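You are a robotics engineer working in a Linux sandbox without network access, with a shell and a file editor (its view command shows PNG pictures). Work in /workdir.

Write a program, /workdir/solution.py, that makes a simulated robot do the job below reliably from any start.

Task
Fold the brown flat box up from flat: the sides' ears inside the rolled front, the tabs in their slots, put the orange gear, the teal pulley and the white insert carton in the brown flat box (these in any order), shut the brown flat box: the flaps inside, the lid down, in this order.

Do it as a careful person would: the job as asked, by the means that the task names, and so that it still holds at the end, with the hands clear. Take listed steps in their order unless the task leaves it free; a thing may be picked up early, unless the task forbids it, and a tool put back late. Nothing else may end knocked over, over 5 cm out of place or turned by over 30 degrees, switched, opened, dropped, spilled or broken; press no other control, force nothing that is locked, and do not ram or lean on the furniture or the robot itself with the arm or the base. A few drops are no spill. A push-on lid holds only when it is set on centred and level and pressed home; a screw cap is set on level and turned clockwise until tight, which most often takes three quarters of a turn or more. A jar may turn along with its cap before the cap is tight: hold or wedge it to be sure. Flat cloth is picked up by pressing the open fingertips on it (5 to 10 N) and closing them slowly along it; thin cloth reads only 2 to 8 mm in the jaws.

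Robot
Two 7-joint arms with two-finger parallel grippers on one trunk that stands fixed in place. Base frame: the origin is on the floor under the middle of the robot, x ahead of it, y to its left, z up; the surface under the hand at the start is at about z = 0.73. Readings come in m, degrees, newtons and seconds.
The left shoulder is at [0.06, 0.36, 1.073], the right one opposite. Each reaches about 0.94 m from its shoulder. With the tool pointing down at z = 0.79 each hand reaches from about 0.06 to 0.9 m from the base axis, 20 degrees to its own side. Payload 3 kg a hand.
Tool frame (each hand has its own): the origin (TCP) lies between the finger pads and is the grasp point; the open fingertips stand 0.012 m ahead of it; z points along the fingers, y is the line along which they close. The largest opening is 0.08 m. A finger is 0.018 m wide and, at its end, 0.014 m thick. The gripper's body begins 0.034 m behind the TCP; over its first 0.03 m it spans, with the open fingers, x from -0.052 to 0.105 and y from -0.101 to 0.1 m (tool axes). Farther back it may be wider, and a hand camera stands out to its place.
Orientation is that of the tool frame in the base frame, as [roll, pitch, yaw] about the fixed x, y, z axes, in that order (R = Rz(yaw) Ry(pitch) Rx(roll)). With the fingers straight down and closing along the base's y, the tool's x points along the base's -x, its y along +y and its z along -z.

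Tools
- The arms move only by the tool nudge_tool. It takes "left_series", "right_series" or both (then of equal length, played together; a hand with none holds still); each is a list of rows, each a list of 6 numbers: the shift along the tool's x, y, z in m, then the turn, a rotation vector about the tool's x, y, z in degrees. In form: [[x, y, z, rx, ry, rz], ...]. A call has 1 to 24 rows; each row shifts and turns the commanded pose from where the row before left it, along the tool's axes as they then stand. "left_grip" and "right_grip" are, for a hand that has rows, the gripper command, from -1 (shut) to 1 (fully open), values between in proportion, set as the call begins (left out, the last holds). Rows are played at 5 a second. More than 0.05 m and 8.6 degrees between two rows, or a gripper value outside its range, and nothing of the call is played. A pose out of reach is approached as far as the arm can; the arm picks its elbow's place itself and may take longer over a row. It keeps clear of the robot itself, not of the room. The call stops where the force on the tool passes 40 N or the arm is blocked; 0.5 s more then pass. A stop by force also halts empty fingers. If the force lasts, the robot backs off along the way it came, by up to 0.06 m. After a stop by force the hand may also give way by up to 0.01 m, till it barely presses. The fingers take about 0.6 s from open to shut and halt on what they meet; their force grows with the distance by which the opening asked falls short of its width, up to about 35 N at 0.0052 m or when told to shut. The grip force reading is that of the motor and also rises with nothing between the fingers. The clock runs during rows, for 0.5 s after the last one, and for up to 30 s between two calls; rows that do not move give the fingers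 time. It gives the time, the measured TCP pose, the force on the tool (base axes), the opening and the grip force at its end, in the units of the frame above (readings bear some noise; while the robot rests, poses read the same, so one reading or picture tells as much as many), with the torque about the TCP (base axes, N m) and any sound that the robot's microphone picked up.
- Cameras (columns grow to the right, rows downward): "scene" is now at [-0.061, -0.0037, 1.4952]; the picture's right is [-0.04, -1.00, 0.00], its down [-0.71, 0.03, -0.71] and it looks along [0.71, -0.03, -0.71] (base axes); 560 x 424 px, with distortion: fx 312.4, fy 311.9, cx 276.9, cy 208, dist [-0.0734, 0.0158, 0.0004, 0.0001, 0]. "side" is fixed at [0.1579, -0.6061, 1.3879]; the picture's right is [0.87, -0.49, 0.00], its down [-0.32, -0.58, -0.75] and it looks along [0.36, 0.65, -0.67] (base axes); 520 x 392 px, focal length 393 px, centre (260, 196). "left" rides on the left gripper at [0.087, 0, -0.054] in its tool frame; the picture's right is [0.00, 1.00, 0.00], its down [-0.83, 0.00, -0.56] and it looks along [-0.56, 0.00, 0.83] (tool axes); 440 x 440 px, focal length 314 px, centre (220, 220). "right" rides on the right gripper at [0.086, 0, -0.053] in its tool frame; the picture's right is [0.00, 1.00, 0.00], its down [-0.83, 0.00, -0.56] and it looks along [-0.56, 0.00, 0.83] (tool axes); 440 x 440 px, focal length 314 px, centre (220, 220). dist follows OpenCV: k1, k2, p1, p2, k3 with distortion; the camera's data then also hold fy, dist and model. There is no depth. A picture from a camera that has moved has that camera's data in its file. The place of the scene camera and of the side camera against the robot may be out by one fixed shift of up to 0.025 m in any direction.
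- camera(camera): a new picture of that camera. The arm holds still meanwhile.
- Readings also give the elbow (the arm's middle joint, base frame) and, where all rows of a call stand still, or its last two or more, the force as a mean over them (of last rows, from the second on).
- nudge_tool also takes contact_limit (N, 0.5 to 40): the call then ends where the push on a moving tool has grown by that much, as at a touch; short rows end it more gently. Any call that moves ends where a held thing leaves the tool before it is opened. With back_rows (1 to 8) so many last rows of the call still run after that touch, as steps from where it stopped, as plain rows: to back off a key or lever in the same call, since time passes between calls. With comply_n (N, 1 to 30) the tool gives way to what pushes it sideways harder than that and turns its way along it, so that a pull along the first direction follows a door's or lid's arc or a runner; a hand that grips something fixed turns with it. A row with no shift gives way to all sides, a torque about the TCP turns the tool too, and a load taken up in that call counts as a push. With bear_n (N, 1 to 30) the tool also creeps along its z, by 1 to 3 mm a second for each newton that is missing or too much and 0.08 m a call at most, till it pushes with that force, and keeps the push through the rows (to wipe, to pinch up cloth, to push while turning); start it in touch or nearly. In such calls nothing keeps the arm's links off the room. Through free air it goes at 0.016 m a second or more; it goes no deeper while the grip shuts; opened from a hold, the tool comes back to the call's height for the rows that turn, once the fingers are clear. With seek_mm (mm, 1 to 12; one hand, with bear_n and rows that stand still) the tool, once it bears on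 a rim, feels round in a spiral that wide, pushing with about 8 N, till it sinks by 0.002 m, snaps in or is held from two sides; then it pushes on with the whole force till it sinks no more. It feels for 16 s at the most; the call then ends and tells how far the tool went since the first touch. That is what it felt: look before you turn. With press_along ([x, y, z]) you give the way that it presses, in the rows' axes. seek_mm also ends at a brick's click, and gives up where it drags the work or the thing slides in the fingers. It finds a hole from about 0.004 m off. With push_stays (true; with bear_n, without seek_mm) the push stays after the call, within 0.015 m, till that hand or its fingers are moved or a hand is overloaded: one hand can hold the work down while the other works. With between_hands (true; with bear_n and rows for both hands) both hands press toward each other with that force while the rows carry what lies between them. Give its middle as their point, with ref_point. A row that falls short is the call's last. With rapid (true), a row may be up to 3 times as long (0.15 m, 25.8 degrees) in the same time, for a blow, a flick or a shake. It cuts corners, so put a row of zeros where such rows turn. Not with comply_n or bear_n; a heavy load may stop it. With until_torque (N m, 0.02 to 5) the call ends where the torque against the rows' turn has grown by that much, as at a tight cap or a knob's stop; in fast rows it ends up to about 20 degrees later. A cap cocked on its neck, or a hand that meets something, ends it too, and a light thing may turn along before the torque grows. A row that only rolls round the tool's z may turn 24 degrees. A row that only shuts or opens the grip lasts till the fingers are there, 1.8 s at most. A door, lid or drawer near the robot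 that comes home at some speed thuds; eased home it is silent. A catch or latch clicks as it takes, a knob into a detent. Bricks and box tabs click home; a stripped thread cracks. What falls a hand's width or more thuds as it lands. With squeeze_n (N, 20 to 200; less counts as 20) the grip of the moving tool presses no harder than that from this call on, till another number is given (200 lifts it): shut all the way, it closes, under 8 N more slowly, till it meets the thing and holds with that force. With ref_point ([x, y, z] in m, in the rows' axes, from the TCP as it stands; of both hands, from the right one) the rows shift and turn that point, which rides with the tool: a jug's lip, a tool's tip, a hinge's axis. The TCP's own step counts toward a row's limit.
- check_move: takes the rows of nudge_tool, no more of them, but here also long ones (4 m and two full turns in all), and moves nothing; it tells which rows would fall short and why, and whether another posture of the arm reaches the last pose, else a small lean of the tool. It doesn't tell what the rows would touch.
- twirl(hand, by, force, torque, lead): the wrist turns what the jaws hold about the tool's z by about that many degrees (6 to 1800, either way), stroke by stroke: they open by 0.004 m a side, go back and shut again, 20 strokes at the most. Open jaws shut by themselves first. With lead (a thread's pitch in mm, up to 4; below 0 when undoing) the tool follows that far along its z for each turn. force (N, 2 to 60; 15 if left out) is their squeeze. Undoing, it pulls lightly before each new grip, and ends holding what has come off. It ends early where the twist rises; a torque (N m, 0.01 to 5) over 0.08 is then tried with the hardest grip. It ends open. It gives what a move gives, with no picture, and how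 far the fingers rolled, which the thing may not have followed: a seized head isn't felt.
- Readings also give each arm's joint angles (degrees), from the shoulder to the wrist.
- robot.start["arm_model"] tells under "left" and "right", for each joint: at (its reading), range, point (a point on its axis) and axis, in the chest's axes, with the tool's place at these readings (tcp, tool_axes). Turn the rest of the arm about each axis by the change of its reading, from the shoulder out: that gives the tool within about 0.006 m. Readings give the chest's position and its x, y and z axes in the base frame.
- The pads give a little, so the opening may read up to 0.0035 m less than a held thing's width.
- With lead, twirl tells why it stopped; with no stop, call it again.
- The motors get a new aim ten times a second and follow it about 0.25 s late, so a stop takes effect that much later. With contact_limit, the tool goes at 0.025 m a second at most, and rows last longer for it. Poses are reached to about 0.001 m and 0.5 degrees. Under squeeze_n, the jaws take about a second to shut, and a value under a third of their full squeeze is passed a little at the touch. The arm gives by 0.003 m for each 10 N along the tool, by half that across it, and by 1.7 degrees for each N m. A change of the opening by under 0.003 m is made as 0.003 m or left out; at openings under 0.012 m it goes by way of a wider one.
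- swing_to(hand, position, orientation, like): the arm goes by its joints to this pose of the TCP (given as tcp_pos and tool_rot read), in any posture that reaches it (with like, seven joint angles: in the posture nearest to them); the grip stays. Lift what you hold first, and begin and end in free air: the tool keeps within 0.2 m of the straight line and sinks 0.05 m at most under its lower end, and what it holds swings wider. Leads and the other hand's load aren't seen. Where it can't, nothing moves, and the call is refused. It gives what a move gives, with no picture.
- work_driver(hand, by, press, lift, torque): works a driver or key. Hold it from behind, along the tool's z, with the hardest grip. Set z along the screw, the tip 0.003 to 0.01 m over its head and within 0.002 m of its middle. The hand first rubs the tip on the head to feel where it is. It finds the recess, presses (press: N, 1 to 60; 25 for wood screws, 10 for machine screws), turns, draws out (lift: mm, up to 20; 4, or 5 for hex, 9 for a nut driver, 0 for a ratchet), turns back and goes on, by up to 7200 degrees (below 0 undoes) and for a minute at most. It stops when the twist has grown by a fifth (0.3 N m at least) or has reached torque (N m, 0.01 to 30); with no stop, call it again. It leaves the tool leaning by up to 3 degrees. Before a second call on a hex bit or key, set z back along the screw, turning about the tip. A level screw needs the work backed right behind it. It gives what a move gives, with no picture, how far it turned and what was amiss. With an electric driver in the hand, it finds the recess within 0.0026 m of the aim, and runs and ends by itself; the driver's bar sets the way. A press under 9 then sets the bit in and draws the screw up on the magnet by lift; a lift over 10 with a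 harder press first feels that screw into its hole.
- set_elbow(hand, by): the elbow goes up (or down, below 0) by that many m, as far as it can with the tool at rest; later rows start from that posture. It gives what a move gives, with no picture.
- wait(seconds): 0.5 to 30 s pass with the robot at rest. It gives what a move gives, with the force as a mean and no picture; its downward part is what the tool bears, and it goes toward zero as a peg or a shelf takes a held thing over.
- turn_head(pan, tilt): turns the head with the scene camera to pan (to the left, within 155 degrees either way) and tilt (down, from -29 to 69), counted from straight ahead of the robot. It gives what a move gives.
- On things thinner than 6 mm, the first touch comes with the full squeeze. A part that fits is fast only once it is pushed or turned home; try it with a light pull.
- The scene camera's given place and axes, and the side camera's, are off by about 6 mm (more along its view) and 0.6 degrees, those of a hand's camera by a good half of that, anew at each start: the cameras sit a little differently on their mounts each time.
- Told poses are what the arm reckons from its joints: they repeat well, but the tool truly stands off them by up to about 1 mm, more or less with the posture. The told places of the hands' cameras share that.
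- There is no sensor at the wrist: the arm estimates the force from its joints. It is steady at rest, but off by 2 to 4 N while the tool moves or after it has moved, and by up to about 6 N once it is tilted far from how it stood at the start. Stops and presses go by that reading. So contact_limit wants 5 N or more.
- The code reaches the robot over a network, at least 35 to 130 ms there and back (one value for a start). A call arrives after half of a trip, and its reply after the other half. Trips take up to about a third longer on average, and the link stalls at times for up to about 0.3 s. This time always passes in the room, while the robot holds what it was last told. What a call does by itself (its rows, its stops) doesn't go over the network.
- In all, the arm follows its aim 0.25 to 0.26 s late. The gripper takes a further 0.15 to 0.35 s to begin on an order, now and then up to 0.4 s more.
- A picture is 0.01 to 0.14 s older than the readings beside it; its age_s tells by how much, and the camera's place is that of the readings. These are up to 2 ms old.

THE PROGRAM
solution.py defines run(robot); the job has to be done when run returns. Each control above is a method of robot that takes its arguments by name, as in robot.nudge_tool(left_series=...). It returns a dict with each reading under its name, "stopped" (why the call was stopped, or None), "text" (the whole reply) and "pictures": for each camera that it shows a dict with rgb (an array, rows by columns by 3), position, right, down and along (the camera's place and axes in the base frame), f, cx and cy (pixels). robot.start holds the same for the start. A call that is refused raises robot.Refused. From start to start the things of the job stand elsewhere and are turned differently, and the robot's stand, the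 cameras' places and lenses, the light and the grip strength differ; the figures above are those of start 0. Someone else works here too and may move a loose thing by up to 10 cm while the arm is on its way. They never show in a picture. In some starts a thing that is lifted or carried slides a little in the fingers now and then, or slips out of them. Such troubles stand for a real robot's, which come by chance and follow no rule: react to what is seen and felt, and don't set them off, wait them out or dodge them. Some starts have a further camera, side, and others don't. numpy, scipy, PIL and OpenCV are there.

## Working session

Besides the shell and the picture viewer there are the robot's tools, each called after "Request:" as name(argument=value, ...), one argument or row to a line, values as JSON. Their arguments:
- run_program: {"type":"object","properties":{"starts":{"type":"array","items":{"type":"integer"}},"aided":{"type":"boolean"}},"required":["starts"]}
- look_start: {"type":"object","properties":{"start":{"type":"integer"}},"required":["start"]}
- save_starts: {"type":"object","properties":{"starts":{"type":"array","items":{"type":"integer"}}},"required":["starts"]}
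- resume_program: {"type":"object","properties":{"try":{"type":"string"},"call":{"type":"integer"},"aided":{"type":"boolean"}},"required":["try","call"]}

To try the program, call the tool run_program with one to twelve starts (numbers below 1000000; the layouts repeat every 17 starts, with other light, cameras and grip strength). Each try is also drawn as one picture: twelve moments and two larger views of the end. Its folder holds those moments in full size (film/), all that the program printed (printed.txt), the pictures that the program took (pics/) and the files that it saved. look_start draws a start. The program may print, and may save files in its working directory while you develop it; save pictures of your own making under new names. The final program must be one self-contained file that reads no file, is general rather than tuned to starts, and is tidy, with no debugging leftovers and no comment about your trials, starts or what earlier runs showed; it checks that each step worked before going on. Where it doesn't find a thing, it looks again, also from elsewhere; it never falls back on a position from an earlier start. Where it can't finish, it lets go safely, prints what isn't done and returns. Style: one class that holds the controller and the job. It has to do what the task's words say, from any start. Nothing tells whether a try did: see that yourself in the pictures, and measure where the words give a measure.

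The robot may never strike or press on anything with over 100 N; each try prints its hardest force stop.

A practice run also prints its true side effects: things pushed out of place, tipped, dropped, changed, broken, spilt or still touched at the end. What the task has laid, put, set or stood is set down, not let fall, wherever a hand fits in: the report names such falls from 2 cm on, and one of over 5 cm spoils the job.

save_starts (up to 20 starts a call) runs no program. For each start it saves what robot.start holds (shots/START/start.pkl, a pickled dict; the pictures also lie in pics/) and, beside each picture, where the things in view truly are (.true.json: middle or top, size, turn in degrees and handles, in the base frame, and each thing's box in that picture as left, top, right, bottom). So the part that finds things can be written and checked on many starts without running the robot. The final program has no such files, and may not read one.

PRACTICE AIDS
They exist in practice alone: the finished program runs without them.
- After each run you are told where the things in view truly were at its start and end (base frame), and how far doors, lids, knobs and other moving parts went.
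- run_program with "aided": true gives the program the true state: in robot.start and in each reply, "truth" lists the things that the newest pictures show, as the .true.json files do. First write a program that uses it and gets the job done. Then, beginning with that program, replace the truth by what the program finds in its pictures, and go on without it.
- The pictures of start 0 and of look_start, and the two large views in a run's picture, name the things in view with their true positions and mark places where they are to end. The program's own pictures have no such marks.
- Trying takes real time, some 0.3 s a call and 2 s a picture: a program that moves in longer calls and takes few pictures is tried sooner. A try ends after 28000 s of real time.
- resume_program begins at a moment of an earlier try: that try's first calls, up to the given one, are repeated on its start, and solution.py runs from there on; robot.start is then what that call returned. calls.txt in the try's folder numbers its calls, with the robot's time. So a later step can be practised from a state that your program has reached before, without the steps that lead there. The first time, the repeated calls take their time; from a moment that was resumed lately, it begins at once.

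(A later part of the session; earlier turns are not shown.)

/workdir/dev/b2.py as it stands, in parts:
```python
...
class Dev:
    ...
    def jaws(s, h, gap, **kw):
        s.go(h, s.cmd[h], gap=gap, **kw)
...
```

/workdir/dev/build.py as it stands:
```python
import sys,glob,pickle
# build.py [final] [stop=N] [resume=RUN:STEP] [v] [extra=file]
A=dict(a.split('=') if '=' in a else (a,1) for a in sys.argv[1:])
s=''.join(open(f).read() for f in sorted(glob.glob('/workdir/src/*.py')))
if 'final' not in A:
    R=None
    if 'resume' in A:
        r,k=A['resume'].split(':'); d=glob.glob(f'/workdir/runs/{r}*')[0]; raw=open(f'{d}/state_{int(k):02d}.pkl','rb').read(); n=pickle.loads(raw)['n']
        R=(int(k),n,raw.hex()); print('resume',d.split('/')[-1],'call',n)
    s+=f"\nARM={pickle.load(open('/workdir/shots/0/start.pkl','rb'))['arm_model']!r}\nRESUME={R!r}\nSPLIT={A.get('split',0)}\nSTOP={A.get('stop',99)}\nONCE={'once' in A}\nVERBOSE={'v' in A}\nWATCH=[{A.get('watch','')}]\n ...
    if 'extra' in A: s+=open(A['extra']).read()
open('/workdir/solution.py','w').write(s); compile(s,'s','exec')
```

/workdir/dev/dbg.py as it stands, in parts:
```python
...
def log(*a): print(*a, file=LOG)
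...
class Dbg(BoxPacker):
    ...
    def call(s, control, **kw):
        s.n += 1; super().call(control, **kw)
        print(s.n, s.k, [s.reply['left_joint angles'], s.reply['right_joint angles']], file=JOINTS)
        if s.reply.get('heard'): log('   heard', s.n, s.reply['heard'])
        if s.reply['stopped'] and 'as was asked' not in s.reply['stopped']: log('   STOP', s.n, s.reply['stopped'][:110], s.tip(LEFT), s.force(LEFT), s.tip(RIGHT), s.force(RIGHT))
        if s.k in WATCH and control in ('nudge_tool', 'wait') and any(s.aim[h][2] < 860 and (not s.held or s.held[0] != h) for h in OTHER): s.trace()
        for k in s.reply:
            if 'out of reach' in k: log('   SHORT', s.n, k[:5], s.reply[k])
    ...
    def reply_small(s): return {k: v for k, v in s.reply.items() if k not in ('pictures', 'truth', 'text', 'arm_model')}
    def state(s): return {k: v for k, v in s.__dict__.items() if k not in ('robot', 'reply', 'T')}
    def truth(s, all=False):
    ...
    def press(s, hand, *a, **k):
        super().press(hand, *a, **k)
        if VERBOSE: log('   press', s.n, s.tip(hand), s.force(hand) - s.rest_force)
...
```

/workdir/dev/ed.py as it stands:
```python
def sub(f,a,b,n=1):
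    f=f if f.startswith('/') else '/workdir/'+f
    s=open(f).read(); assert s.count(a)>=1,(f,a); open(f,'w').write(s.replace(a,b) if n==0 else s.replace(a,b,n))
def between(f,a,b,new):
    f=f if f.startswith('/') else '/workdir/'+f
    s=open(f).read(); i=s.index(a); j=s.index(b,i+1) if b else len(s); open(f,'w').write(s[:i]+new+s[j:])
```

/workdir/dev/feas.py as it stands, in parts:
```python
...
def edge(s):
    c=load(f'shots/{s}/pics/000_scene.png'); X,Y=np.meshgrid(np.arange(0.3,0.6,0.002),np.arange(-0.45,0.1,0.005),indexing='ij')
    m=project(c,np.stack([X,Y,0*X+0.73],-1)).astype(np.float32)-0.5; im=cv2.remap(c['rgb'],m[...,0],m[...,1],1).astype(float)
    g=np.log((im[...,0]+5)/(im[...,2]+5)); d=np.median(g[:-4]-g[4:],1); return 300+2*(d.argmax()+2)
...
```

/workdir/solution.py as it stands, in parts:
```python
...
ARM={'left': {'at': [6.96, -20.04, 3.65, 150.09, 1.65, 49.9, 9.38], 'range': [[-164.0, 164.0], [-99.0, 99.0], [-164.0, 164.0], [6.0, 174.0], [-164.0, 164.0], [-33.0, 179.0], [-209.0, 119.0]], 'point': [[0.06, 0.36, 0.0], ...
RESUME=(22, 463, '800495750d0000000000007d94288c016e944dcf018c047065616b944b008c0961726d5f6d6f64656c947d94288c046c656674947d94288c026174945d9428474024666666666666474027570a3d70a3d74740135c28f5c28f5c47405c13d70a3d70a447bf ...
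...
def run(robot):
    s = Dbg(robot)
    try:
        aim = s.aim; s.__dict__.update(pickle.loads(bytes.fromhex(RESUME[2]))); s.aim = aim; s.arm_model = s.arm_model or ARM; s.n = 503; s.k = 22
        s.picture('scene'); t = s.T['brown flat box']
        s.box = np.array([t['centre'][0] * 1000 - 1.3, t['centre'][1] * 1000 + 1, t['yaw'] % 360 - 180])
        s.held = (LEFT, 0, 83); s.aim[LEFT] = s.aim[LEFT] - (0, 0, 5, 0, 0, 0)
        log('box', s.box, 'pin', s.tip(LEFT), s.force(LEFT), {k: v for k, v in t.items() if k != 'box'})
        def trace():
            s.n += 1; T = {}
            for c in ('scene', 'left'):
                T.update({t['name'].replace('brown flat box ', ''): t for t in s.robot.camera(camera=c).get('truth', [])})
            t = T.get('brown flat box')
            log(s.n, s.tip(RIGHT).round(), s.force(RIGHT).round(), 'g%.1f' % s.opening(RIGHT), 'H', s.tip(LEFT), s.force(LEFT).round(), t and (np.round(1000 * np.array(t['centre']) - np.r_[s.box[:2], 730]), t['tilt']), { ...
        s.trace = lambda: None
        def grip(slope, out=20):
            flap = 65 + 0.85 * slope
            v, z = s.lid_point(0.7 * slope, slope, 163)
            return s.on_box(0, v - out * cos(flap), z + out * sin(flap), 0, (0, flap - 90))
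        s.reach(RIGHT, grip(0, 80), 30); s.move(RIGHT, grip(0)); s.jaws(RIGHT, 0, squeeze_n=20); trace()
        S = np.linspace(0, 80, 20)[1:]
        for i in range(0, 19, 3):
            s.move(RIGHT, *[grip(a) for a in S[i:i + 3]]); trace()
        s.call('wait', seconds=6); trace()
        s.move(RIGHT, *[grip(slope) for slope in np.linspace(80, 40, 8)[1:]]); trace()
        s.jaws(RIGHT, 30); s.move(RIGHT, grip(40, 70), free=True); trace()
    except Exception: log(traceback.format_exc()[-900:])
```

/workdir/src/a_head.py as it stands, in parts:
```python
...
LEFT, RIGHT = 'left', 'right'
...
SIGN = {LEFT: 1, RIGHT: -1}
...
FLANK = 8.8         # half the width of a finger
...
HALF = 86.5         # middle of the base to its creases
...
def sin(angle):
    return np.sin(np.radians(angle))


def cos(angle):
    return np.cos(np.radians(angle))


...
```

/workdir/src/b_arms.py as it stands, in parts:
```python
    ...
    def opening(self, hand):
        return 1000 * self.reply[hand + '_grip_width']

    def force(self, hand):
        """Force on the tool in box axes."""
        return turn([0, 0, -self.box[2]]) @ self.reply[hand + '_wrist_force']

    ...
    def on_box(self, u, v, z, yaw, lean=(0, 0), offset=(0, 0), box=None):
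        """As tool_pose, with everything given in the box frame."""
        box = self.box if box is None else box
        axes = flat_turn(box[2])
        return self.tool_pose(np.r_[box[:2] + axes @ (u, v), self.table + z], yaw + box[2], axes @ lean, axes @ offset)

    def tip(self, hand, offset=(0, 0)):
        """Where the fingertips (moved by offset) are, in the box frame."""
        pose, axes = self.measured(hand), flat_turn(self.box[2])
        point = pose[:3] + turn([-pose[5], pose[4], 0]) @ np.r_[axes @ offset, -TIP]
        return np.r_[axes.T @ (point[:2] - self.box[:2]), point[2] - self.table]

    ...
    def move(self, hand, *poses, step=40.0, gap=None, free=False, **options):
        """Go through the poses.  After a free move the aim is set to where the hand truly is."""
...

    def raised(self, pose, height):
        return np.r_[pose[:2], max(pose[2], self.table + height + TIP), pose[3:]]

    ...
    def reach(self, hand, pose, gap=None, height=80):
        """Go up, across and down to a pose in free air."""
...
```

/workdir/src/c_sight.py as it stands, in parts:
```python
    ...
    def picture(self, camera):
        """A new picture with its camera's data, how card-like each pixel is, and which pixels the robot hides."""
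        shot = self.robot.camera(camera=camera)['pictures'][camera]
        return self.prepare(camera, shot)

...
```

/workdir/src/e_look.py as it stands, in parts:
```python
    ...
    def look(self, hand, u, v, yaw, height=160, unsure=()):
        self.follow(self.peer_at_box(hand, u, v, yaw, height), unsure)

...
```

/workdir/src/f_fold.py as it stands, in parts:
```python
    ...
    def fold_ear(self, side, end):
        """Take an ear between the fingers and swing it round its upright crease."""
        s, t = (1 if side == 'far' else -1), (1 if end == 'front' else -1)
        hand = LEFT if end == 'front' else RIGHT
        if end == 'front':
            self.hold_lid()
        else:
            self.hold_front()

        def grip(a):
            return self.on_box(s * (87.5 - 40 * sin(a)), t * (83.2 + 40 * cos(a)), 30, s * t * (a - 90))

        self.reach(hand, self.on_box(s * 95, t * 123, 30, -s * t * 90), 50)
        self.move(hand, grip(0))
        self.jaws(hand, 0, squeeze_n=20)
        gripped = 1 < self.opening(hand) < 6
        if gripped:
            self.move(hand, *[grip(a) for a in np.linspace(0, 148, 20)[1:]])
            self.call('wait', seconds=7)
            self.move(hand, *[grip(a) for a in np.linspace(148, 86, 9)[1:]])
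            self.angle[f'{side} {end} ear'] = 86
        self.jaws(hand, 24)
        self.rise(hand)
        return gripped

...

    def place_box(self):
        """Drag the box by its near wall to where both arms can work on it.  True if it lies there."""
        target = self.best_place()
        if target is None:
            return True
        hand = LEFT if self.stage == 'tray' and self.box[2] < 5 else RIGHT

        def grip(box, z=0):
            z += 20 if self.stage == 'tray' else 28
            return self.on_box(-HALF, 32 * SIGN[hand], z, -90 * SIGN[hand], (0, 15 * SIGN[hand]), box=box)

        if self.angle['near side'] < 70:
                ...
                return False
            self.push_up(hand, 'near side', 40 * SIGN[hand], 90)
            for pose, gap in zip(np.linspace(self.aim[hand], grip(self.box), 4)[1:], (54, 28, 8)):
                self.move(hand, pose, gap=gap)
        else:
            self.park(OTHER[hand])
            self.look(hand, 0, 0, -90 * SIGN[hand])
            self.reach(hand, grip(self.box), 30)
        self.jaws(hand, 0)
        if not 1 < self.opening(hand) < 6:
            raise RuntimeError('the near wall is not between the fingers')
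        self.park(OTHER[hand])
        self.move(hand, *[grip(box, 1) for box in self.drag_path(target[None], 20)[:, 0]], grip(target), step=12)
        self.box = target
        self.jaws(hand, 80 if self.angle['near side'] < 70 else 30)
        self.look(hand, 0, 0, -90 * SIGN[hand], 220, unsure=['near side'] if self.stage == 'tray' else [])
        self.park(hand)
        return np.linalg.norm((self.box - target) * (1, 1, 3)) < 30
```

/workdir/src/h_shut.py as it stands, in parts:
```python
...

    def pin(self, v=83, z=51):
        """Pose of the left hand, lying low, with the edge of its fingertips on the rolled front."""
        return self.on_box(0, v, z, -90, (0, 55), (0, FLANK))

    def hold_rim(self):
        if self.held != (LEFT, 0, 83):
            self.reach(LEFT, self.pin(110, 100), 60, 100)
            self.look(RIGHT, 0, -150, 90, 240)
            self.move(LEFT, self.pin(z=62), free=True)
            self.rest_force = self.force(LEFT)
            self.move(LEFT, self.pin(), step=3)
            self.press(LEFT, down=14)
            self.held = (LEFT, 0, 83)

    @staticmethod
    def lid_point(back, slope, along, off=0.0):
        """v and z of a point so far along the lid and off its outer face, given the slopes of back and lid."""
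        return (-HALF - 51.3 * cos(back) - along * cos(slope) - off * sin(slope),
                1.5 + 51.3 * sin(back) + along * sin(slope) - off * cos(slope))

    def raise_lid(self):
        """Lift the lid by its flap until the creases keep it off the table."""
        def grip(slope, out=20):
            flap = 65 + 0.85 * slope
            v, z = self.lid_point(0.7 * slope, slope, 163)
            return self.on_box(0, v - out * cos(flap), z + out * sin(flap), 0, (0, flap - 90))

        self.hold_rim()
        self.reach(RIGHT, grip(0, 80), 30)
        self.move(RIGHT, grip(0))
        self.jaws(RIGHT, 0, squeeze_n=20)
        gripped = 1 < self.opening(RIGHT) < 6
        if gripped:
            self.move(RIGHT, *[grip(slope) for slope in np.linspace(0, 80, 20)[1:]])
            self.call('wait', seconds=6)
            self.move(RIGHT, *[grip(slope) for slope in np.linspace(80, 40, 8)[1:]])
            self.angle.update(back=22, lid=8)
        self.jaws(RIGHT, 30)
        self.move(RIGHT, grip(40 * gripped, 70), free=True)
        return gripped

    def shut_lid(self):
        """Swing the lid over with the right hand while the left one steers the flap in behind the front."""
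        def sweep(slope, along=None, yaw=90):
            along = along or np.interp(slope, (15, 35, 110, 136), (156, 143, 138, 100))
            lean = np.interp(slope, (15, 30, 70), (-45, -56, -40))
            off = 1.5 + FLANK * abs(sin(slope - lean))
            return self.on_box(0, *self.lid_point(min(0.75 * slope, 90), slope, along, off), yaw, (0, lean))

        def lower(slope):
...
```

```bash
cd /workdir && python3 - <<'E'
exec(open('/workdir/dev/ed.py').read())
between('src/h_shut.py','    def hold_rim(self):','    @staticmethod\n    def lid_point','''    def look_at_lid(self, unsure=()):
        self.reach(LEFT, self.pin(110, 100), 60, 100)
        self.look(RIGHT, 0, -150, 90, 240, unsure)

    def bear_on_walls(self, v, z, down):
        """Lower the lying left hand onto the walls and press on them."""
        self.move(LEFT, self.pin(v, z + 25), self.pin(v, z + 11), free=True)
        self.rest_force = self.force(LEFT)
        self.move(LEFT, self.pin(v, z), step=3)
        self.press(LEFT, down=down)
        self.held = (LEFT, 0, v)

''')
between('src/h_shut.py','    def raise_lid(self):','    def shut_lid(self):','''    def lid_slope(self):
        return self.angle['back'] + 0.76 * self.angle['lid']

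    def raise_lid(self):
        """Lift the lid by its flap until the back's crease keeps it off the table.

        The left palm lies on both side walls meanwhile, or the box would tip over its front edge.
        """
        def grip(slope, out=20):
            flap = 65 + 0.75 * slope
            v, z = self.lid_point(slope, slope, 163)
            return self.on_box(0, v - out * cos(flap), z + out * sin(flap), 0, (0, flap - 90))

        self.look_at_lid(['back'] * ('back' in self.loose))
        first = self.lid_slope()
        if first > 17:
            return True
        self.bear_on_walls(-35, 31, 20)
        self.reach(RIGHT, grip(first, 80), 30)
        self.move(RIGHT, grip(first))
        self.jaws(RIGHT, 0, squeeze_n=20)
        last = first
        if 1 < self.opening(RIGHT) < 6:
            self.loose.add('back')
            self.move(RIGHT, *[grip(slope) for slope in np.linspace(first, 58, 16)[1:]])
            self.call('wait', seconds=6)
            self.move(RIGHT, *[grip(slope) for slope in np.linspace(58, 28, 7)[1:]])
            self.angle['back'] = last = 26
        self.jaws(RIGHT, 30)
        self.move(RIGHT, grip(last, 70), free=True)
        self.look_at_lid(['back'])
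        return self.lid_slope() > 17

''')
sub('src/h_shut.py','''        self.hold_rim()
        self.move(RIGHT, self.on_box(0, -370, 200, 45''','''        self.bear_on_walls(84, 51, 14)
        self.move(RIGHT, self.on_box(0, -370, 200, 45''')
E
cat > dev/x220.py <<'E'

def start(s):
    aim = s.aim; s.__dict__.update(pickle.loads(bytes.fromhex(RESUME[2]))); s.aim = aim; s.arm_model = s.arm_model or ARM; s.n = 503; s.k = 22
    s.picture('scene'); t = s.T['brown flat box']
    s.box = np.array([t['centre'][0] * 1000 - 1.3, t['centre'][1] * 1000 + 1, t['yaw'] % 360 - 180])
    s.held = None; s.move(LEFT, s.aim[LEFT] + (0, 0, 25, 0, 0, 0), free=True)
def trace(s):
    s.n += 1; T = {}
    for c in ('scene',):
        T.update({t['name'].replace('brown flat box ', ''): t for t in s.robot.camera(camera=c).get('truth', [])})
    t = T.get('brown flat box')
    log(s.n, s.tip(RIGHT).round(), s.force(RIGHT).round(), 'g%.1f' % s.opening(RIGHT), 'H', s.tip(LEFT), s.force(LEFT).round(), t and (np.round(1000 * np.array(t['centre']) - np.r_[s.box[:2], 730]), t['tilt']), {n: T[n]['now'] for n in ('back wall', 'lid', 'lid flap') if n in T})
def run(robot):
    s = Dbg(robot)
    try:
        start(s)
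        s.look_at_lid()
        for v in (-35, -25):
            s.move(LEFT, s.pin(v, 70), s.pin(v, 55), free=True); trace(s)
            s.move(LEFT, s.pin(v, 25), step=2, contact_limit=6); log('touch', v, s.tip(LEFT, (0, FLANK))); trace(s)
            s.robot.camera(camera='right'); s.robot.camera(camera='left')
            s.move(LEFT, s.pin(v, 70), free=True)
    except Exception: log(traceback.format_exc()[-900:])
E
python3 dev/build.py resume=085_start220:22 extra=dev/x220.py
```

```text
resume 085_start220 call 463
```

Request:
resume_program(
  try="084_start220",
  call=503,
  aided=true,
)

```text
start 220: the program ran to its end; ended at 864 s after 21 calls; force stops 0; side effects: none; picture: runs/087_start220/film.png
truly, at the start (base frame, m): brown flat box middle [0.603, -0.142, 0.731], turned 173.0 degrees; orange gear middle [0.456, 0.08, 0.741], turned 141.0 degrees; brown flat box inside top [0.603, -0.144, 0.733], turned 173.0 degrees; teal pulley middle [0.537, 0.15, 0.74], turned 23.0 degrees; white insert carton middle [0.752, 0.085, 0.74], turned -104.0 degrees; brown flat box lid middle [0.576, -0.359, 0.731], turned to 0.0 degrees (shut 90.0, open 0.0); brown flat box back wall middle [0.589, -0.253, 0.731], turned to -0.0 degrees (shut 90.0, open 0.0); brown flat box right lid wing middle [0.474, -0.35, 0.731], turned to 0.0 degrees (shut 90.0, open 0.0); brown flat box left lid wing middle [0.677, -0.375, 0.731], turned to 0.0 degrees (shut 90.0, open 0.0); brown flat box lid flap middle [0.563, -0.461, 0.731], turned to 0.0 degrees (shut 90.0, open 0.0); brown flat box right back ear middle [0.478, -0.239, 0.731], turned to 0.0 degrees (shut 90.0, open 0.0); brown flat box left back ear middle [0.7, -0.267, 0.731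], turned to 0.0 degrees (shut 90.0, open 0.0); brown flat box inner wall middle [0.624, 0.026, 0.731], turned to -0.0 degrees (shut 90.0, open 0.0); brown flat box right side middle [0.492, -0.128, 0.731], turned to 0.0 degrees (shut 90.0, open 0.0); brown flat box left side middle [0.714, -0.156, 0.731], turned to 0.0 degrees (shut 90.0, open 0.0); brown flat box wall top middle [0.621, -0.002, 0.731], turned to -0.0 degrees (shut 90.0, open 0.0)
truly, at the end (base frame, m): brown flat box middle [0.562, -0.076, 0.731], turned 177.0 degrees; orange gear middle [0.528, -0.11, 0.744], turned 167.0 degrees; brown flat box inside top [0.562, -0.078, 0.733], turned 177.0 degrees; teal pulley middle [0.595, -0.102, 0.743], turned 51.0 degrees; white insert carton middle [0.563, -0.047, 0.743], turned -3.0 degrees; brown flat box wall top middle [0.567, 0.007, 0.783], turned to 87.8 degrees (shut 90.0, open 0.0); brown flat box inner wall middle [0.566, 0.003, 0.758], turned to 91.4 degrees (shut 90.0, open 0.0); brown flat box front wall middle [0.567, 0.01, 0.757], turned to 89.4 degrees (shut 90.0, open 0.0); brown flat box right side middle [0.476, -0.072, 0.757], turned to 89.3 degrees (shut 90.0, open 0.0); brown flat box left side middle [0.649, -0.081, 0.757], turned to 89.1 degrees (shut 90.0, open 0.0); brown flat box right front ear middle [0.509, 0.01, 0.757], turned to 89.6 degrees (shut 90.0, open 0.0); brown flat box left front ear middle [0.624, 0.004, 0.757], turned to 89.6 degrees (shut 90.0, open 0.0); brown flat box left back ear middle [0.616, -0.165, 0.757], turned to 85.5 degrees (shut 90.0, open 0.0); brown flat box right back ear middle [0.499, -0.163, 0.757], turned to 77.1 degrees (shut 90.0, open 0.0); brown flat box back wall middle [0.557,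 -0.188, 0.731], turned to 0.0 degrees (shut 90.0, open 0.0); brown flat box lid middle [0.551, -0.295, 0.731], turned to -0.0 degrees (shut 90.0, open 0.0)
truly, parts that move: brown flat box lid turns from 90 (shut) to 0 (open) degrees: 0 at the start, 0 to 0 on the way, -0 at the end; brown flat box back wall turns from 90 (shut) to 0 (open) degrees: -0 at the start, -0 to -0 on the way, 0 at the end; brown flat box right lid wing turns from 90 (shut) to 0 (open) degrees: 0 at the start, 0 to 93.1 on the way, 93.1 at the end; brown flat box left lid wing turns from 90 (shut) to 0 (open) degrees: 0 at the start, 0 to 92.6 on the way, 92.6 at the end; brown flat box lid flap turns from 90 (shut) to 0 (open) degrees: 0 at the start, 0 to 0 on the way, 0 at the end; brown flat box right back ear turns from 90 (shut) to 0 (open) degrees: 0 at the start, 0 to 77.1 on the way, 77.1 at the end; brown flat box left back ear turns from 90 (shut) to 0 (open) degrees: 0 at the start, 0 to 85.6 on the way, 85.5 at the end; brown flat box inner wall turns from 90 (shut) to 0 (open) degrees: -0 at the start, -0 to 91.4 on the way, 91.4 at the end
```

```bash
cd /workdir; cat runs/087_start220/log.txt | cut -c1-330; ls runs/087_start220/film runs/087_start220/pics
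```

```text
   look 510 r 1.0 [562.6 -52.6  -2.4] err [-1.4  0.4  0.6] RI 84/88 iw 96/91 nbe 86/77
512 [  -2. -198.  241.] [-1.  0. -1.] g49.8 H [ -1.1 -39.8  60.9] [ 0. -5. -0.] (array([ -1., -23.,   1.]), 0) {'back wall': 0.0, 'lid': -0.0}
touch -35 [  0.8 -34.2  35.1]
514 [  -2. -198.  241.] [-1.  0. -1.] g49.8 H [  0.8 -39.3  42.3] [-1. -2.  0.] (array([ -1., -23.,   1.]), 0) {'back wall': 0.0, 'lid': -0.0}
517 [  -3. -197.  241.] [-1.  0. -1.] g49.8 H [  0.6 -30.3  61.8] [ 2. -3.  0.] (array([ -1., -23.,   1.]), 0) {'back wall': 0.0, 'lid': -0.0}
touch -25 [ -0.1 -25.3  35.2]
519 [  -2. -198.  241.] [-1.  1. -1.] g49.8 H [ -0.1 -30.4  42.4] [-0. -4.  0.] (array([ -1., -23.,   1.]), 0) {'back wall': 0.0, 'lid': -0.0}
runs/087_start220/film:
00_846s.png
01_847s.png
02_847s.png
03_854s.png
04_854s.png
05_858s.png
06_858s.png
07_860s.png
08_860s.png
09_863s.png
10_863s.png
11_864s.png

runs/087_start220/pics:
556_scene.json
556_scene.png
562_right.json
562_right.png
564_scene.json
564_scene.png
566_scene.json
566_scene.png
567_right.json
567_right.png
568_left.json
568_left.png
571_scene.json
571_scene.png
573_scene.json
573_scene.png
574_right.json
574_right.png
575_left.json
575_left.png
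```

```bash
cd /workdir && python3 - <<'E'
import cv2,numpy as np
d='runs/087_start220/'
ims=[cv2.imread(d+'pics/'+n+'.png') for n in ('562_right','567_right','574_right')]
s=[cv2.resize(cv2.imread(d+n+'.png')[130:290,170:380],(440,333),interpolation=cv2.INTER_CUBIC) for n in ('pics/564_scene','pics/566_scene','pics/573_scene')]
cv2.imwrite('v/m.png',np.vstack([np.hstack(ims),np.hstack(s)]))
E
cat runs/087_start220/calls.txt | tail -22 | tr '\n' ';'
```

```text
503 847.3 s nudge_tool;504 847.4 s camera;505 848.2 s nudge_tool;506 849.0 s nudge_tool;507 849.8 s nudge_tool;508 851.4 s nudge_tool;509 852.5 s wait;510 852.6 s camera;511 854.3 s nudge_tool;512 854.4 s camera;513 857.6 s nudge_tool;514 857.7 s camera;515 857.8 s camera;516 857.9 s camera;517 858.7 s nudge_tool;518 859.7 s nudge_tool;519 859.8 s camera;520 863.1 s nudge_tool;521 863.2 s camera;522 863.3 s camera;523 863.4 s camera;524 864.2 s nudge_tool;
```

View /workdir/v/m.png

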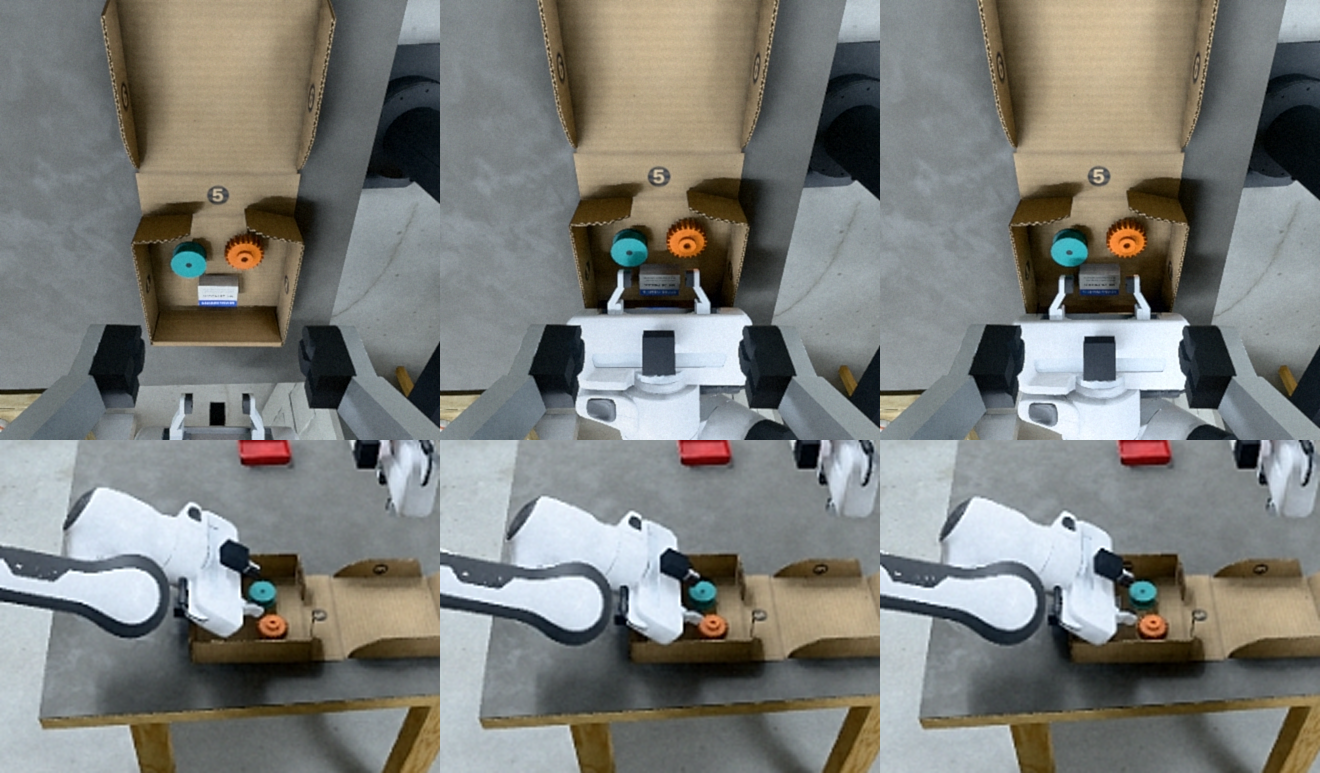

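```bash
cd /workdir && python3 - <<'E'
exec(open('/workdir/dev/ed.py').read())
between('dev/x220.py',"        for v in (-35, -25):","    except",'''        for v, z in ((80, 94), (50, 88), (20, 82), (-10, 76), (-35, 70), (-35, 62), (-35, 55), (-35, 46)):
            s.move(LEFT, s.pin(v, z), free=True); trace(s)
''')
E
python3 dev/build.py resume=085_start220:22 extra=dev/x220.py
```

```text
resume 085_start220 call 463
```

Request:
resume_program(
  try="084_start220",
  call=503,
  aided=true,
)

```text
start 220: the program ran to its end; ended at 861 s after 23 calls; force stops 0; side effects: none; picture: runs/088_start220/film.png
truly, at the start (base frame, m): brown flat box middle [0.603, -0.142, 0.731], turned 173.0 degrees; orange gear middle [0.456, 0.08, 0.741], turned 141.0 degrees; brown flat box inside top [0.603, -0.144, 0.733], turned 173.0 degrees; teal pulley middle [0.537, 0.15, 0.74], turned 23.0 degrees; white insert carton middle [0.752, 0.085, 0.74], turned -104.0 degrees; brown flat box lid middle [0.576, -0.359, 0.731], turned to 0.0 degrees (shut 90.0, open 0.0); brown flat box back wall middle [0.589, -0.253, 0.731], turned to -0.0 degrees (shut 90.0, open 0.0); brown flat box right lid wing middle [0.474, -0.35, 0.731], turned to 0.0 degrees (shut 90.0, open 0.0); brown flat box left lid wing middle [0.677, -0.375, 0.731], turned to 0.0 degrees (shut 90.0, open 0.0); brown flat box lid flap middle [0.563, -0.461, 0.731], turned to 0.0 degrees (shut 90.0, open 0.0); brown flat box right back ear middle [0.478, -0.239, 0.731], turned to 0.0 degrees (shut 90.0, open 0.0); brown flat box left back ear middle [0.7, -0.267, 0.731], turned to 0.0 degrees (shut 90.0, open 0.0); brown flat box inner wall middle [0.624, 0.026, 0.731], turned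 to -0.0 degrees (shut 90.0, open 0.0); brown flat box right side middle [0.492, -0.128, 0.731], turned to 0.0 degrees (shut 90.0, open 0.0); brown flat box left side middle [0.714, -0.156, 0.731], turned to 0.0 degrees (shut 90.0, open 0.0); brown flat box wall top middle [0.621, -0.002, 0.731], turned to -0.0 degrees (shut 90.0, open 0.0)
truly, at the end (base frame, m): brown flat box middle [0.561, -0.077, 0.731], turned 178.0 degrees; orange gear middle [0.527, -0.113, 0.744], turned 167.0 degrees; brown flat box inside top [0.561, -0.079, 0.733], turned 178.0 degrees; teal pulley middle [0.595, -0.105, 0.743], turned 52.0 degrees; white insert carton middle [0.562, -0.051, 0.743], turned -3.0 degrees; brown flat box wall top middle [0.565, 0.006, 0.783], turned to 87.8 degrees (shut 90.0, open 0.0); brown flat box inner wall middle [0.565, 0.002, 0.758], turned to 91.4 degrees (shut 90.0, open 0.0); brown flat box left side middle [0.648, -0.081, 0.757], turned to 89.1 degrees (shut 90.0, open 0.0); brown flat box right side middle [0.475, -0.074, 0.757], turned to 89.3 degrees (shut 90.0, open 0.0); brown flat box front wall middle [0.565, 0.01, 0.757], turned to 89.4 degrees (shut 90.0, open 0.0); brown flat box left back ear middle [0.616, -0.165, 0.757], turned to 85.6 degrees (shut 90.0, open 0.0); brown flat box right back ear middle [0.499, -0.164, 0.757], turned to 77.1 degrees (shut 90.0, open 0.0); brown flat box back wall middle [0.557, -0.189, 0.732], turned to 0.0 degrees (shut 90.0, open 0.0); brown flat box lid middle [0.553, -0.296, 0.732], turned to -0.0 degrees (shut 90.0, open 0.0); brown flat box left lid wing middle [0.634, -0.303, 0.751], turned to 92.6 degrees (shut 90.0, open 0.0); brown flat box right lid wing middle [0.472, -0.296, 0.751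], turned to 93.1 degrees (shut 90.0, open 0.0)
truly, parts that move: brown flat box lid turns from 90 (shut) to 0 (open) degrees: 0 at the start, 0 to 0 on the way, -0 at the end; brown flat box back wall turns from 90 (shut) to 0 (open) degrees: -0 at the start, -0 to -0 on the way, 0 at the end; brown flat box right lid wing turns from 90 (shut) to 0 (open) degrees: 0 at the start, 0 to 93.1 on the way, 93.1 at the end; brown flat box left lid wing turns from 90 (shut) to 0 (open) degrees: 0 at the start, 0 to 92.6 on the way, 92.6 at the end; brown flat box lid flap turns from 90 (shut) to 0 (open) degrees: 0 at the start, 0 to 0 on the way, 0 at the end; brown flat box right back ear turns from 90 (shut) to 0 (open) degrees: 0 at the start, 0 to 77.1 on the way, 77.1 at the end; brown flat box left back ear turns from 90 (shut) to 0 (open) degrees: 0 at the start, 0 to 85.6 on the way, 85.6 at the end; brown flat box inner wall turns from 90 (shut) to 0 (open) degrees: -0 at the start, -0 to 91.4 on the way, 91.4 at the end
```

```bash
cd /workdir; cat runs/088_start220/log.txt | cut -c1-330
```

```text
   look 510 r 1.0 [562.6 -52.8  -2.4] err [-1.4  0.2  0.6] RI 84/88 iw 96/91 nbe 86/77
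512 [  -2. -197.  241.] [-1.  1. -0.] g49.8 H [  0.6  75.6 101. ] [-1. -2. -1.] (array([ 1., -0.,  1.]), 0) {'back wall': -0.0}
514 [  -2. -197.  241.] [-1.  0. -1.] g49.8 H [-0.1 45.  94.8] [ 0. -5. -0.] (array([ 1., -0.,  1.]), 0) {'back wall': -0.0}
516 [  -2. -197.  241.] [-0.  1. -1.] g49.8 H [-0.1 15.5 88.6] [-0. -3.  1.] (array([ 1., -0.,  1.]), 0) {'back wall': -0.0}
518 [  -2. -198.  241.] [-0.  2. -1.] g49.8 H [  0.3 -14.9  83.7] [-0. -3. -2.] (array([ 1., -0.,  1.]), 0) {'back wall': -0.0, 'lid': 0.0}
520 [  -2. -197.  241.] [-1.  1. -1.] g49.8 H [ -0.5 -41.2  77.5] [-0. -3. -1.] (array([ -2., -24.,   1.]), 0) {'back wall': 0.0, 'lid': -0.0}
522 [  -2. -197.  241.] [-1.  1. -1.] g49.8 H [  0.2 -39.9  68.9] [ 0. -4. -0.] (array([ -2., -24.,   1.]), 0) {'back wall': 0.0, 'lid': -0.0}
524 [  -2. -197.  241.] [-1.  1. -1.] g49.8 H [  0.4 -39.6  62.1] [ 1. -4. -1.] (array([ -2., -24.,   1.]), 0) {'back wall': 0.0, 'lid': -0.0}
526 [  -2. -197.  241.] [-1.  1. -1.] g49.8 H [ -0.6 -40.8  53.9] [-1. -5.  0.] (array([ -2., -24.,   1.]), 0) {'back wall': 0.0, 'lid': -0.0}
```

```bash
cd /workdir && cp bak/src_082/h_shut.py src/h_shut.py && python3 - <<'E'
exec(open('/workdir/dev/ed.py').read())
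between('src/h_shut.py','    def hold_rim(self):','    @staticmethod\n    def lid_point','''    def hold_rim(self):
        self.move(LEFT, self.pin(z=62), free=True)
        self.rest_force = self.force(LEFT)
        self.move(LEFT, self.pin(), step=3)
        self.press(LEFT, down=14)
        self.held = (LEFT, 0, 83)

''')
sub('src/h_shut.py','def pin(self, v=83, z=51)','def pin(self, v=84, z=51)')
between('src/h_shut.py','    def raise_lid(self):','    def shut_lid(self):','''    def seen_slope(self):
        """How steeply the lid's free end is seen to stand; the left hand waits by the front."""
        self.reach(LEFT, self.pin(110, 100), 60, 100)
        self.look(RIGHT, 0, -150, 90, 240, unsure=['back'] * ('back' in self.loose))
        return self.angle['back'] + 0.76 * self.angle['lid']

    def raise_lid(self):
        """Lift the lid by its flap until the back's crease keeps it off the table.

        The left hand holds the near wall meanwhile, or the box would tip over its front edge.
        """
        def grip(slope, out=20):
            flap = 65 + 0.8 * slope
            v, z = self.lid_point(slope, slope, 163)
            return self.on_box(0, v - out * cos(flap), z + out * sin(flap), 0, (0, flap - 90))

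        rest = self.seen_slope()
        if rest > 17:
            return True
        self.reach(LEFT, self.wall_grip(LEFT, 0, 28), 30)
        if self.pinch(LEFT):
            self.move(LEFT, self.wall_grip(LEFT, 0, 26))
            self.reach(RIGHT, grip(rest, 80), 30)
            self.move(RIGHT, grip(rest))
            if self.pinch(RIGHT, squeeze_n=20):
                self.loose.add('back')
                self.move(RIGHT, *[grip(slope) for slope in np.linspace(rest, 60, 17)[1:]])
                self.call('wait', seconds=6)
                self.move(RIGHT, *[grip(slope) for slope in np.linspace(60, 28, 8)[1:]])
                self.angle['back'] = rest = 28
            self.jaws(RIGHT, 30)
            self.move(RIGHT, grip(rest, 70), free=True)
        self.jaws(LEFT, 30)
        return self.seen_slope() > 17

''')
sub('src/b_arms.py','''    def raised(self, pose, height):''','''    def pinch(self, hand, **options):
        """Shut the jaws.  True if one layer of card is between them."""
        self.jaws(hand, 0, **options)
        return 1 < self.opening(hand) < 6

    def raised(self, pose, height):''')
sub('src/f_fold.py','''        self.jaws(hand, 0, squeeze_n=20)
        gripped = 1 < self.opening(hand) < 6
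''','''        gripped = self.pinch(hand, squeeze_n=20)
''')
sub('src/f_fold.py','''    def place_box(self):''','''    def wall_grip(self, hand, v, z, box=None):
        """Pose of a hand that has the near wall between its fingers."""
        return self.on_box(-HALF, v, z, -90 * SIGN[hand], (0, 15 * SIGN[hand]), box=box)

    def place_box(self):''')
sub('src/f_fold.py','''            z += 20 if self.stage == 'tray' else 28
            return self.on_box(-HALF, 32 * SIGN[hand], z, -90 * SIGN[hand], (0, 15 * SIGN[hand]), box=box)
''','''            return self.wall_grip(hand, 32 * SIGN[hand], z + (20 if self.stage == 'tray' else 28), box)
''')
sub('src/f_fold.py','''        self.jaws(hand, 0)
        if not 1 < self.opening(hand) < 6:
            raise''','''        if not self.pinch(hand):
            raise''')
between('dev/x220.py',"        s.look_at_lid()","    except",'''        s.trace = lambda: None
        play = s.play
        def traced(paths, **o):
            r = play(paths, **o)
            if s.k == 23 or s.opening(LEFT) < 6: trace(s)
            return r
        s.play = traced
        log('raise', s.raise_lid(), s.angle['back'], s.angle['lid']); trace(s); s.k = 23
        log('shut', s.shut_lid()); s.call('wait', seconds=10); trace(s)
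''')
E
diff -r bak/src_082 src | grep -c '^[<>]'; python3 dev/build.py resume=085_start220:22 extra=dev/x220.py
```

```text
79
resume 085_start220 call 463
```

Request:
resume_program(
  try="084_start220",
  call=503,
  aided=true,
)

```text
start 220: the program ran to its end; ended at 853 s after 7 calls; force stops 0; side effects: none; picture: runs/089_start220/film.png
truly, at the start (base frame, m): brown flat box middle [0.603, -0.142, 0.731], turned 173.0 degrees; orange gear middle [0.456, 0.08, 0.741], turned 141.0 degrees; brown flat box inside top [0.603, -0.144, 0.733], turned 173.0 degrees; teal pulley middle [0.537, 0.15, 0.74], turned 23.0 degrees; white insert carton middle [0.752, 0.085, 0.74], turned -104.0 degrees; brown flat box lid middle [0.576, -0.359, 0.731], turned to 0.0 degrees (shut 90.0, open 0.0); brown flat box back wall middle [0.589, -0.253, 0.731], turned to -0.0 degrees (shut 90.0, open 0.0); brown flat box right lid wing middle [0.474, -0.35, 0.731], turned to 0.0 degrees (shut 90.0, open 0.0); brown flat box left lid wing middle [0.677, -0.375, 0.731], turned to 0.0 degrees (shut 90.0, open 0.0); brown flat box lid flap middle [0.563, -0.461, 0.731], turned to 0.0 degrees (shut 90.0, open 0.0); brown flat box right back ear middle [0.478, -0.239, 0.731], turned to 0.0 degrees (shut 90.0, open 0.0); brown flat box left back ear middle [0.7, -0.267, 0.731], turned to 0.0 degrees (shut 90.0, open 0.0); brown flat box inner wall middle [0.624, 0.026, 0.731], turned to -0.0 degrees (shut 90.0, open 0.0); brown flat box right side middle [0.492, -0.128, 0.731], turned to 0.0 degrees (shut 90.0, open 0.0); brown flat box left side middle [0.714, -0.156, 0.731], turned to 0.0 degrees (shut 90.0, open 0.0); brown flat box wall top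 middle [0.621, -0.002, 0.731], turned to -0.0 degrees (shut 90.0, open 0.0)
truly, at the end (base frame, m): brown flat box middle [0.564, -0.053, 0.731], turned 177.0 degrees; orange gear middle [0.53, -0.09, 0.744], turned 167.0 degrees; brown flat box inside top [0.564, -0.055, 0.733], turned 177.0 degrees; teal pulley middle [0.597, -0.082, 0.743], turned 52.0 degrees; white insert carton middle [0.564, -0.027, 0.743], turned -3.0 degrees; brown flat box wall top middle [0.568, 0.03, 0.783], turned to 88.0 degrees (shut 90.0, open 0.0); brown flat box front wall middle [0.568, 0.033, 0.757], turned to 89.4 degrees (shut 90.0, open 0.0); brown flat box inner wall middle [0.567, 0.026, 0.758], turned to 91.2 degrees (shut 90.0, open 0.0); brown flat box right front ear middle [0.51, 0.033, 0.757], turned to 89.6 degrees (shut 90.0, open 0.0); brown flat box left front ear middle [0.625, 0.027, 0.757], turned to 89.6 degrees (shut 90.0, open 0.0); brown flat box right side middle [0.477, -0.049, 0.757], turned to 89.3 degrees (shut 90.0, open 0.0); brown flat box left side middle [0.65, -0.057, 0.757], turned to 89.1 degrees (shut 90.0, open 0.0); brown flat box left back ear middle [0.618, -0.141, 0.757], turned to 85.6 degrees (shut 90.0, open 0.0); brown flat box right back ear middle [0.5, -0.14, 0.757], turned to 77.1 degrees (shut 90.0, open 0.0); brown flat box right lid wing middle [0.472, -0.272, 0.751], turned to 93.1 degrees (shut 90.0, open 0.0); brown flat box left lid wing middle [0.634, -0.28, 0.751], turned to 92.6 degrees (shut 90.0, open 0.0)
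truly, parts that move: brown flat box lid turns from 90 (shut) to 0 (open) degrees: 0 at the start, 0 to 0 on the way, 0 at the end; brown flat box back wall turns from 90 (shut) to 0 (open) degrees: -0 at the start, -0 to -0 on the way, -0 at the end; brown flat box right lid wing turns from 90 (shut) to 0 (open) degrees: 0 at the start, 0 to 93.1 on the way, 93.1 at the end; brown flat box left lid wing turns from 90 (shut) to 0 (open) degrees: 0 at the start, 0 to 92.6 on the way, 92.6 at the end; brown flat box lid flap turns from 90 (shut) to 0 (open) degrees: 0 at the start, 0 to 0 on the way, 0 at the end; brown flat box right back ear turns from 90 (shut) to 0 (open) degrees: 0 at the start, 0 to 77.1 on the way, 77.1 at the end; brown flat box left back ear turns from 90 (shut) to 0 (open) degrees: 0 at the start, 0 to 85.6 on the way, 85.6 at the end; brown flat box inner wall turns from 90 (shut) to 0 (open) degrees: -0 at the start, -0 to 91.2 on the way, 91.2 at the end
```

```bash
cd /workdir; cat runs/089_start220/log.txt | cut -c1-230; python3 dev/clr.py 089 80
```

```text
f.loose))
    ~~~~~~~~~^^^^^^^^^^^^^^^^^^^^^^^^^^^^^^^^^^^^^^^^^^^^^^^^^^^^^^^^^^^^^^^^^^^
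  File "solution.py", line 594, in look
    self.follow(self.peer_at_box(hand, u, v, yaw, height), unsure)
                ~~~~~~~~~~~~~~~~^^^^^^^^^^^^^^^^^^^^^^^^^
  File "solution.py", line 591, in peer_at_box
    return self.peer(hand, self.box[:2] + flat_turn(self.box[2]) @ (u, v), yaw + self.box[2], height)
           ~~~~~~~~~^^^^^^^^^^^^^^^^^^^^^^^^^^^^^^^^^^^^^^^^^^^^^^^^^^^^^^^^^^^^^^^^^^^^^^^^^^^^^^^^^
  File "solution.py", line 588, in peer
    return self.picture(hand)
           ~~~~~~~~~~~~^^^^^^
  File "solution.py", line 1339, in picture
    pickle.dump((s.state(), s.reply_small()), open('see_%03d_%s.pkl' % (s.n, camera), 'wb'))
    ~~~~~~~~~~~^^^^^^^^^^^^^^^^^^^^^^^^^^^^^^^^^^^^^^^^^^^^^^^^^^^^^^^^^^^^^^^^^^^^^^^^^^^^^
AttributeError: Can't get local object 'run.<locals>.<lambda>'

089_start220 
```

```bash
cd /workdir && sed -i "s/if k not in ('robot', 'reply', 'T')}/if k not in ('robot', 'reply', 'T') and not callable(v)}/" dev/dbg.py && python3 dev/build.py resume=085_start220:22 extra=dev/x220.py
```

```text
resume 085_start220 call 463
```

Request:
resume_program(
  try="084_start220",
  call=503,
  aided=true,
)

```text
start 220: the program ran to its end; ended at 915 s after 57 calls; force stops 0; side effects: parts box lid is still touched; picture: runs/090_start220/film.png
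truly, at the start (base frame, m): brown flat box middle [0.603, -0.142, 0.731], turned 173.0 degrees; orange gear middle [0.456, 0.08, 0.741], turned 141.0 degrees; brown flat box inside top [0.603, -0.144, 0.733], turned 173.0 degrees; teal pulley middle [0.537, 0.15, 0.74], turned 23.0 degrees; white insert carton middle [0.752, 0.085, 0.74], turned -104.0 degrees; brown flat box lid middle [0.576, -0.359, 0.731], turned to 0.0 degrees (shut 90.0, open 0.0); brown flat box back wall middle [0.589, -0.253, 0.731], turned to -0.0 degrees (shut 90.0, open 0.0); brown flat box right lid wing middle [0.474, -0.35, 0.731], turned to 0.0 degrees (shut 90.0, open 0.0); brown flat box left lid wing middle [0.677, -0.375, 0.731], turned to 0.0 degrees (shut 90.0, open 0.0); brown flat box lid flap middle [0.563, -0.461, 0.731], turned to 0.0 degrees (shut 90.0, open 0.0); brown flat box right back ear middle [0.478, -0.239, 0.731], turned to 0.0 degrees (shut 90.0, open 0.0); brown flat box left back ear middle [0.7, -0.267, 0.731], turned to 0.0 degrees (shut 90.0, open 0.0); brown flat box inner wall middle [0.624, 0.026, 0.731], turned to -0.0 degrees (shut 90.0, open 0.0); brown flat box right side middle [0.492, -0.128, 0.731], turned to 0.0 degrees (shut 90.0, open 0.0); brown flat box left side middle [0.714, -0.156, 0.731], turned to 0.0 degrees (shut 90.0, open 0.0); brown flat box wall top middle [0.621, -0.002, 0.731], turned to -0.0 degrees (shut 90.0, open 0.0)
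truly, at the end (base frame, m): brown flat box middle [0.565, -0.036, 0.731], turned 178.0 degrees; orange gear middle [0.529, -0.053, 0.744], turned 148.0 degrees; brown flat box inside top [0.565, -0.038, 0.733], turned 178.0 degrees; teal pulley middle [0.598, -0.061, 0.743], turned 54.0 degrees; white insert carton middle [0.566, -0.01, 0.743], turned -3.0 degrees; brown flat box lid middle [0.563, -0.106, 0.795], turned to 126.4 degrees (shut 90.0, open 0.0); brown flat box wall top middle [0.569, 0.047, 0.783], turned to 86.2 degrees (shut 90.0, open 0.0); brown flat box back wall middle [0.561, -0.147, 0.739], turned to 17.1 degrees (shut 90.0, open 0.0); brown flat box front wall middle [0.569, 0.051, 0.757], turned to 89.4 degrees (shut 90.0, open 0.0); brown flat box inner wall middle [0.568, 0.043, 0.758], turned to 92.9 degrees (shut 90.0, open 0.0); brown flat box right lid wing middle [0.486, -0.089, 0.782], turned to 102.6 degrees (shut 90.0, open 0.0); brown flat box left lid wing middle [0.641, -0.095, 0.781], turned to 102.1 degrees (shut 90.0, open 0.0); brown flat box lid flap middle [0.566, -0.021, 0.837], turned to 55.0 degrees (shut 90.0, open 0.0); brown flat box right front ear middle [0.511, 0.049, 0.758], turned to 89.6 degrees (shut 90.0, open 0.0); brown flat box right back ear middle [0.482, -0.088, 0.757], turned to 167.8 degrees (shut 90.0, open 0.0); brown flat box left back ear middle [0.644, -0.095, 0.757], turned to 168.3 degrees (shut 90.0, open 0.0)
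truly, parts that move: brown flat box lid turns from 90 (shut) to 0 (open) degrees: 0 at the start, 0 to 126.4 on the way, 126.4 at the end; brown flat box back wall turns from 90 (shut) to 0 (open) degrees: -0 at the start, -0 to 29 on the way, 17.1 at the end; brown flat box right lid wing turns from 90 (shut) to 0 (open) degrees: 0 at the start, 0 to 107.4 on the way, 102.6 at the end; brown flat box left lid wing turns from 90 (shut) to 0 (open) degrees: 0 at the start, 0 to 107.1 on the way, 102.1 at the end; brown flat box lid flap turns from 90 (shut) to 0 (open) degrees: 0 at the start, 0 to 64.7 on the way, 55 at the end; brown flat box right back ear turns from 90 (shut) to 0 (open) degrees: 0 at the start, 0 to 171.2 on the way, 167.8 at the end; brown flat box left back ear turns from 90 (shut) to 0 (open) degrees: 0 at the start, 0 to 171.5 on the way, 168.3 at the end; brown flat box inner wall turns from 90 (shut) to 0 (open) degrees: -0 at the start, -0 to 92.9 on the way, 92.9 at the end
```

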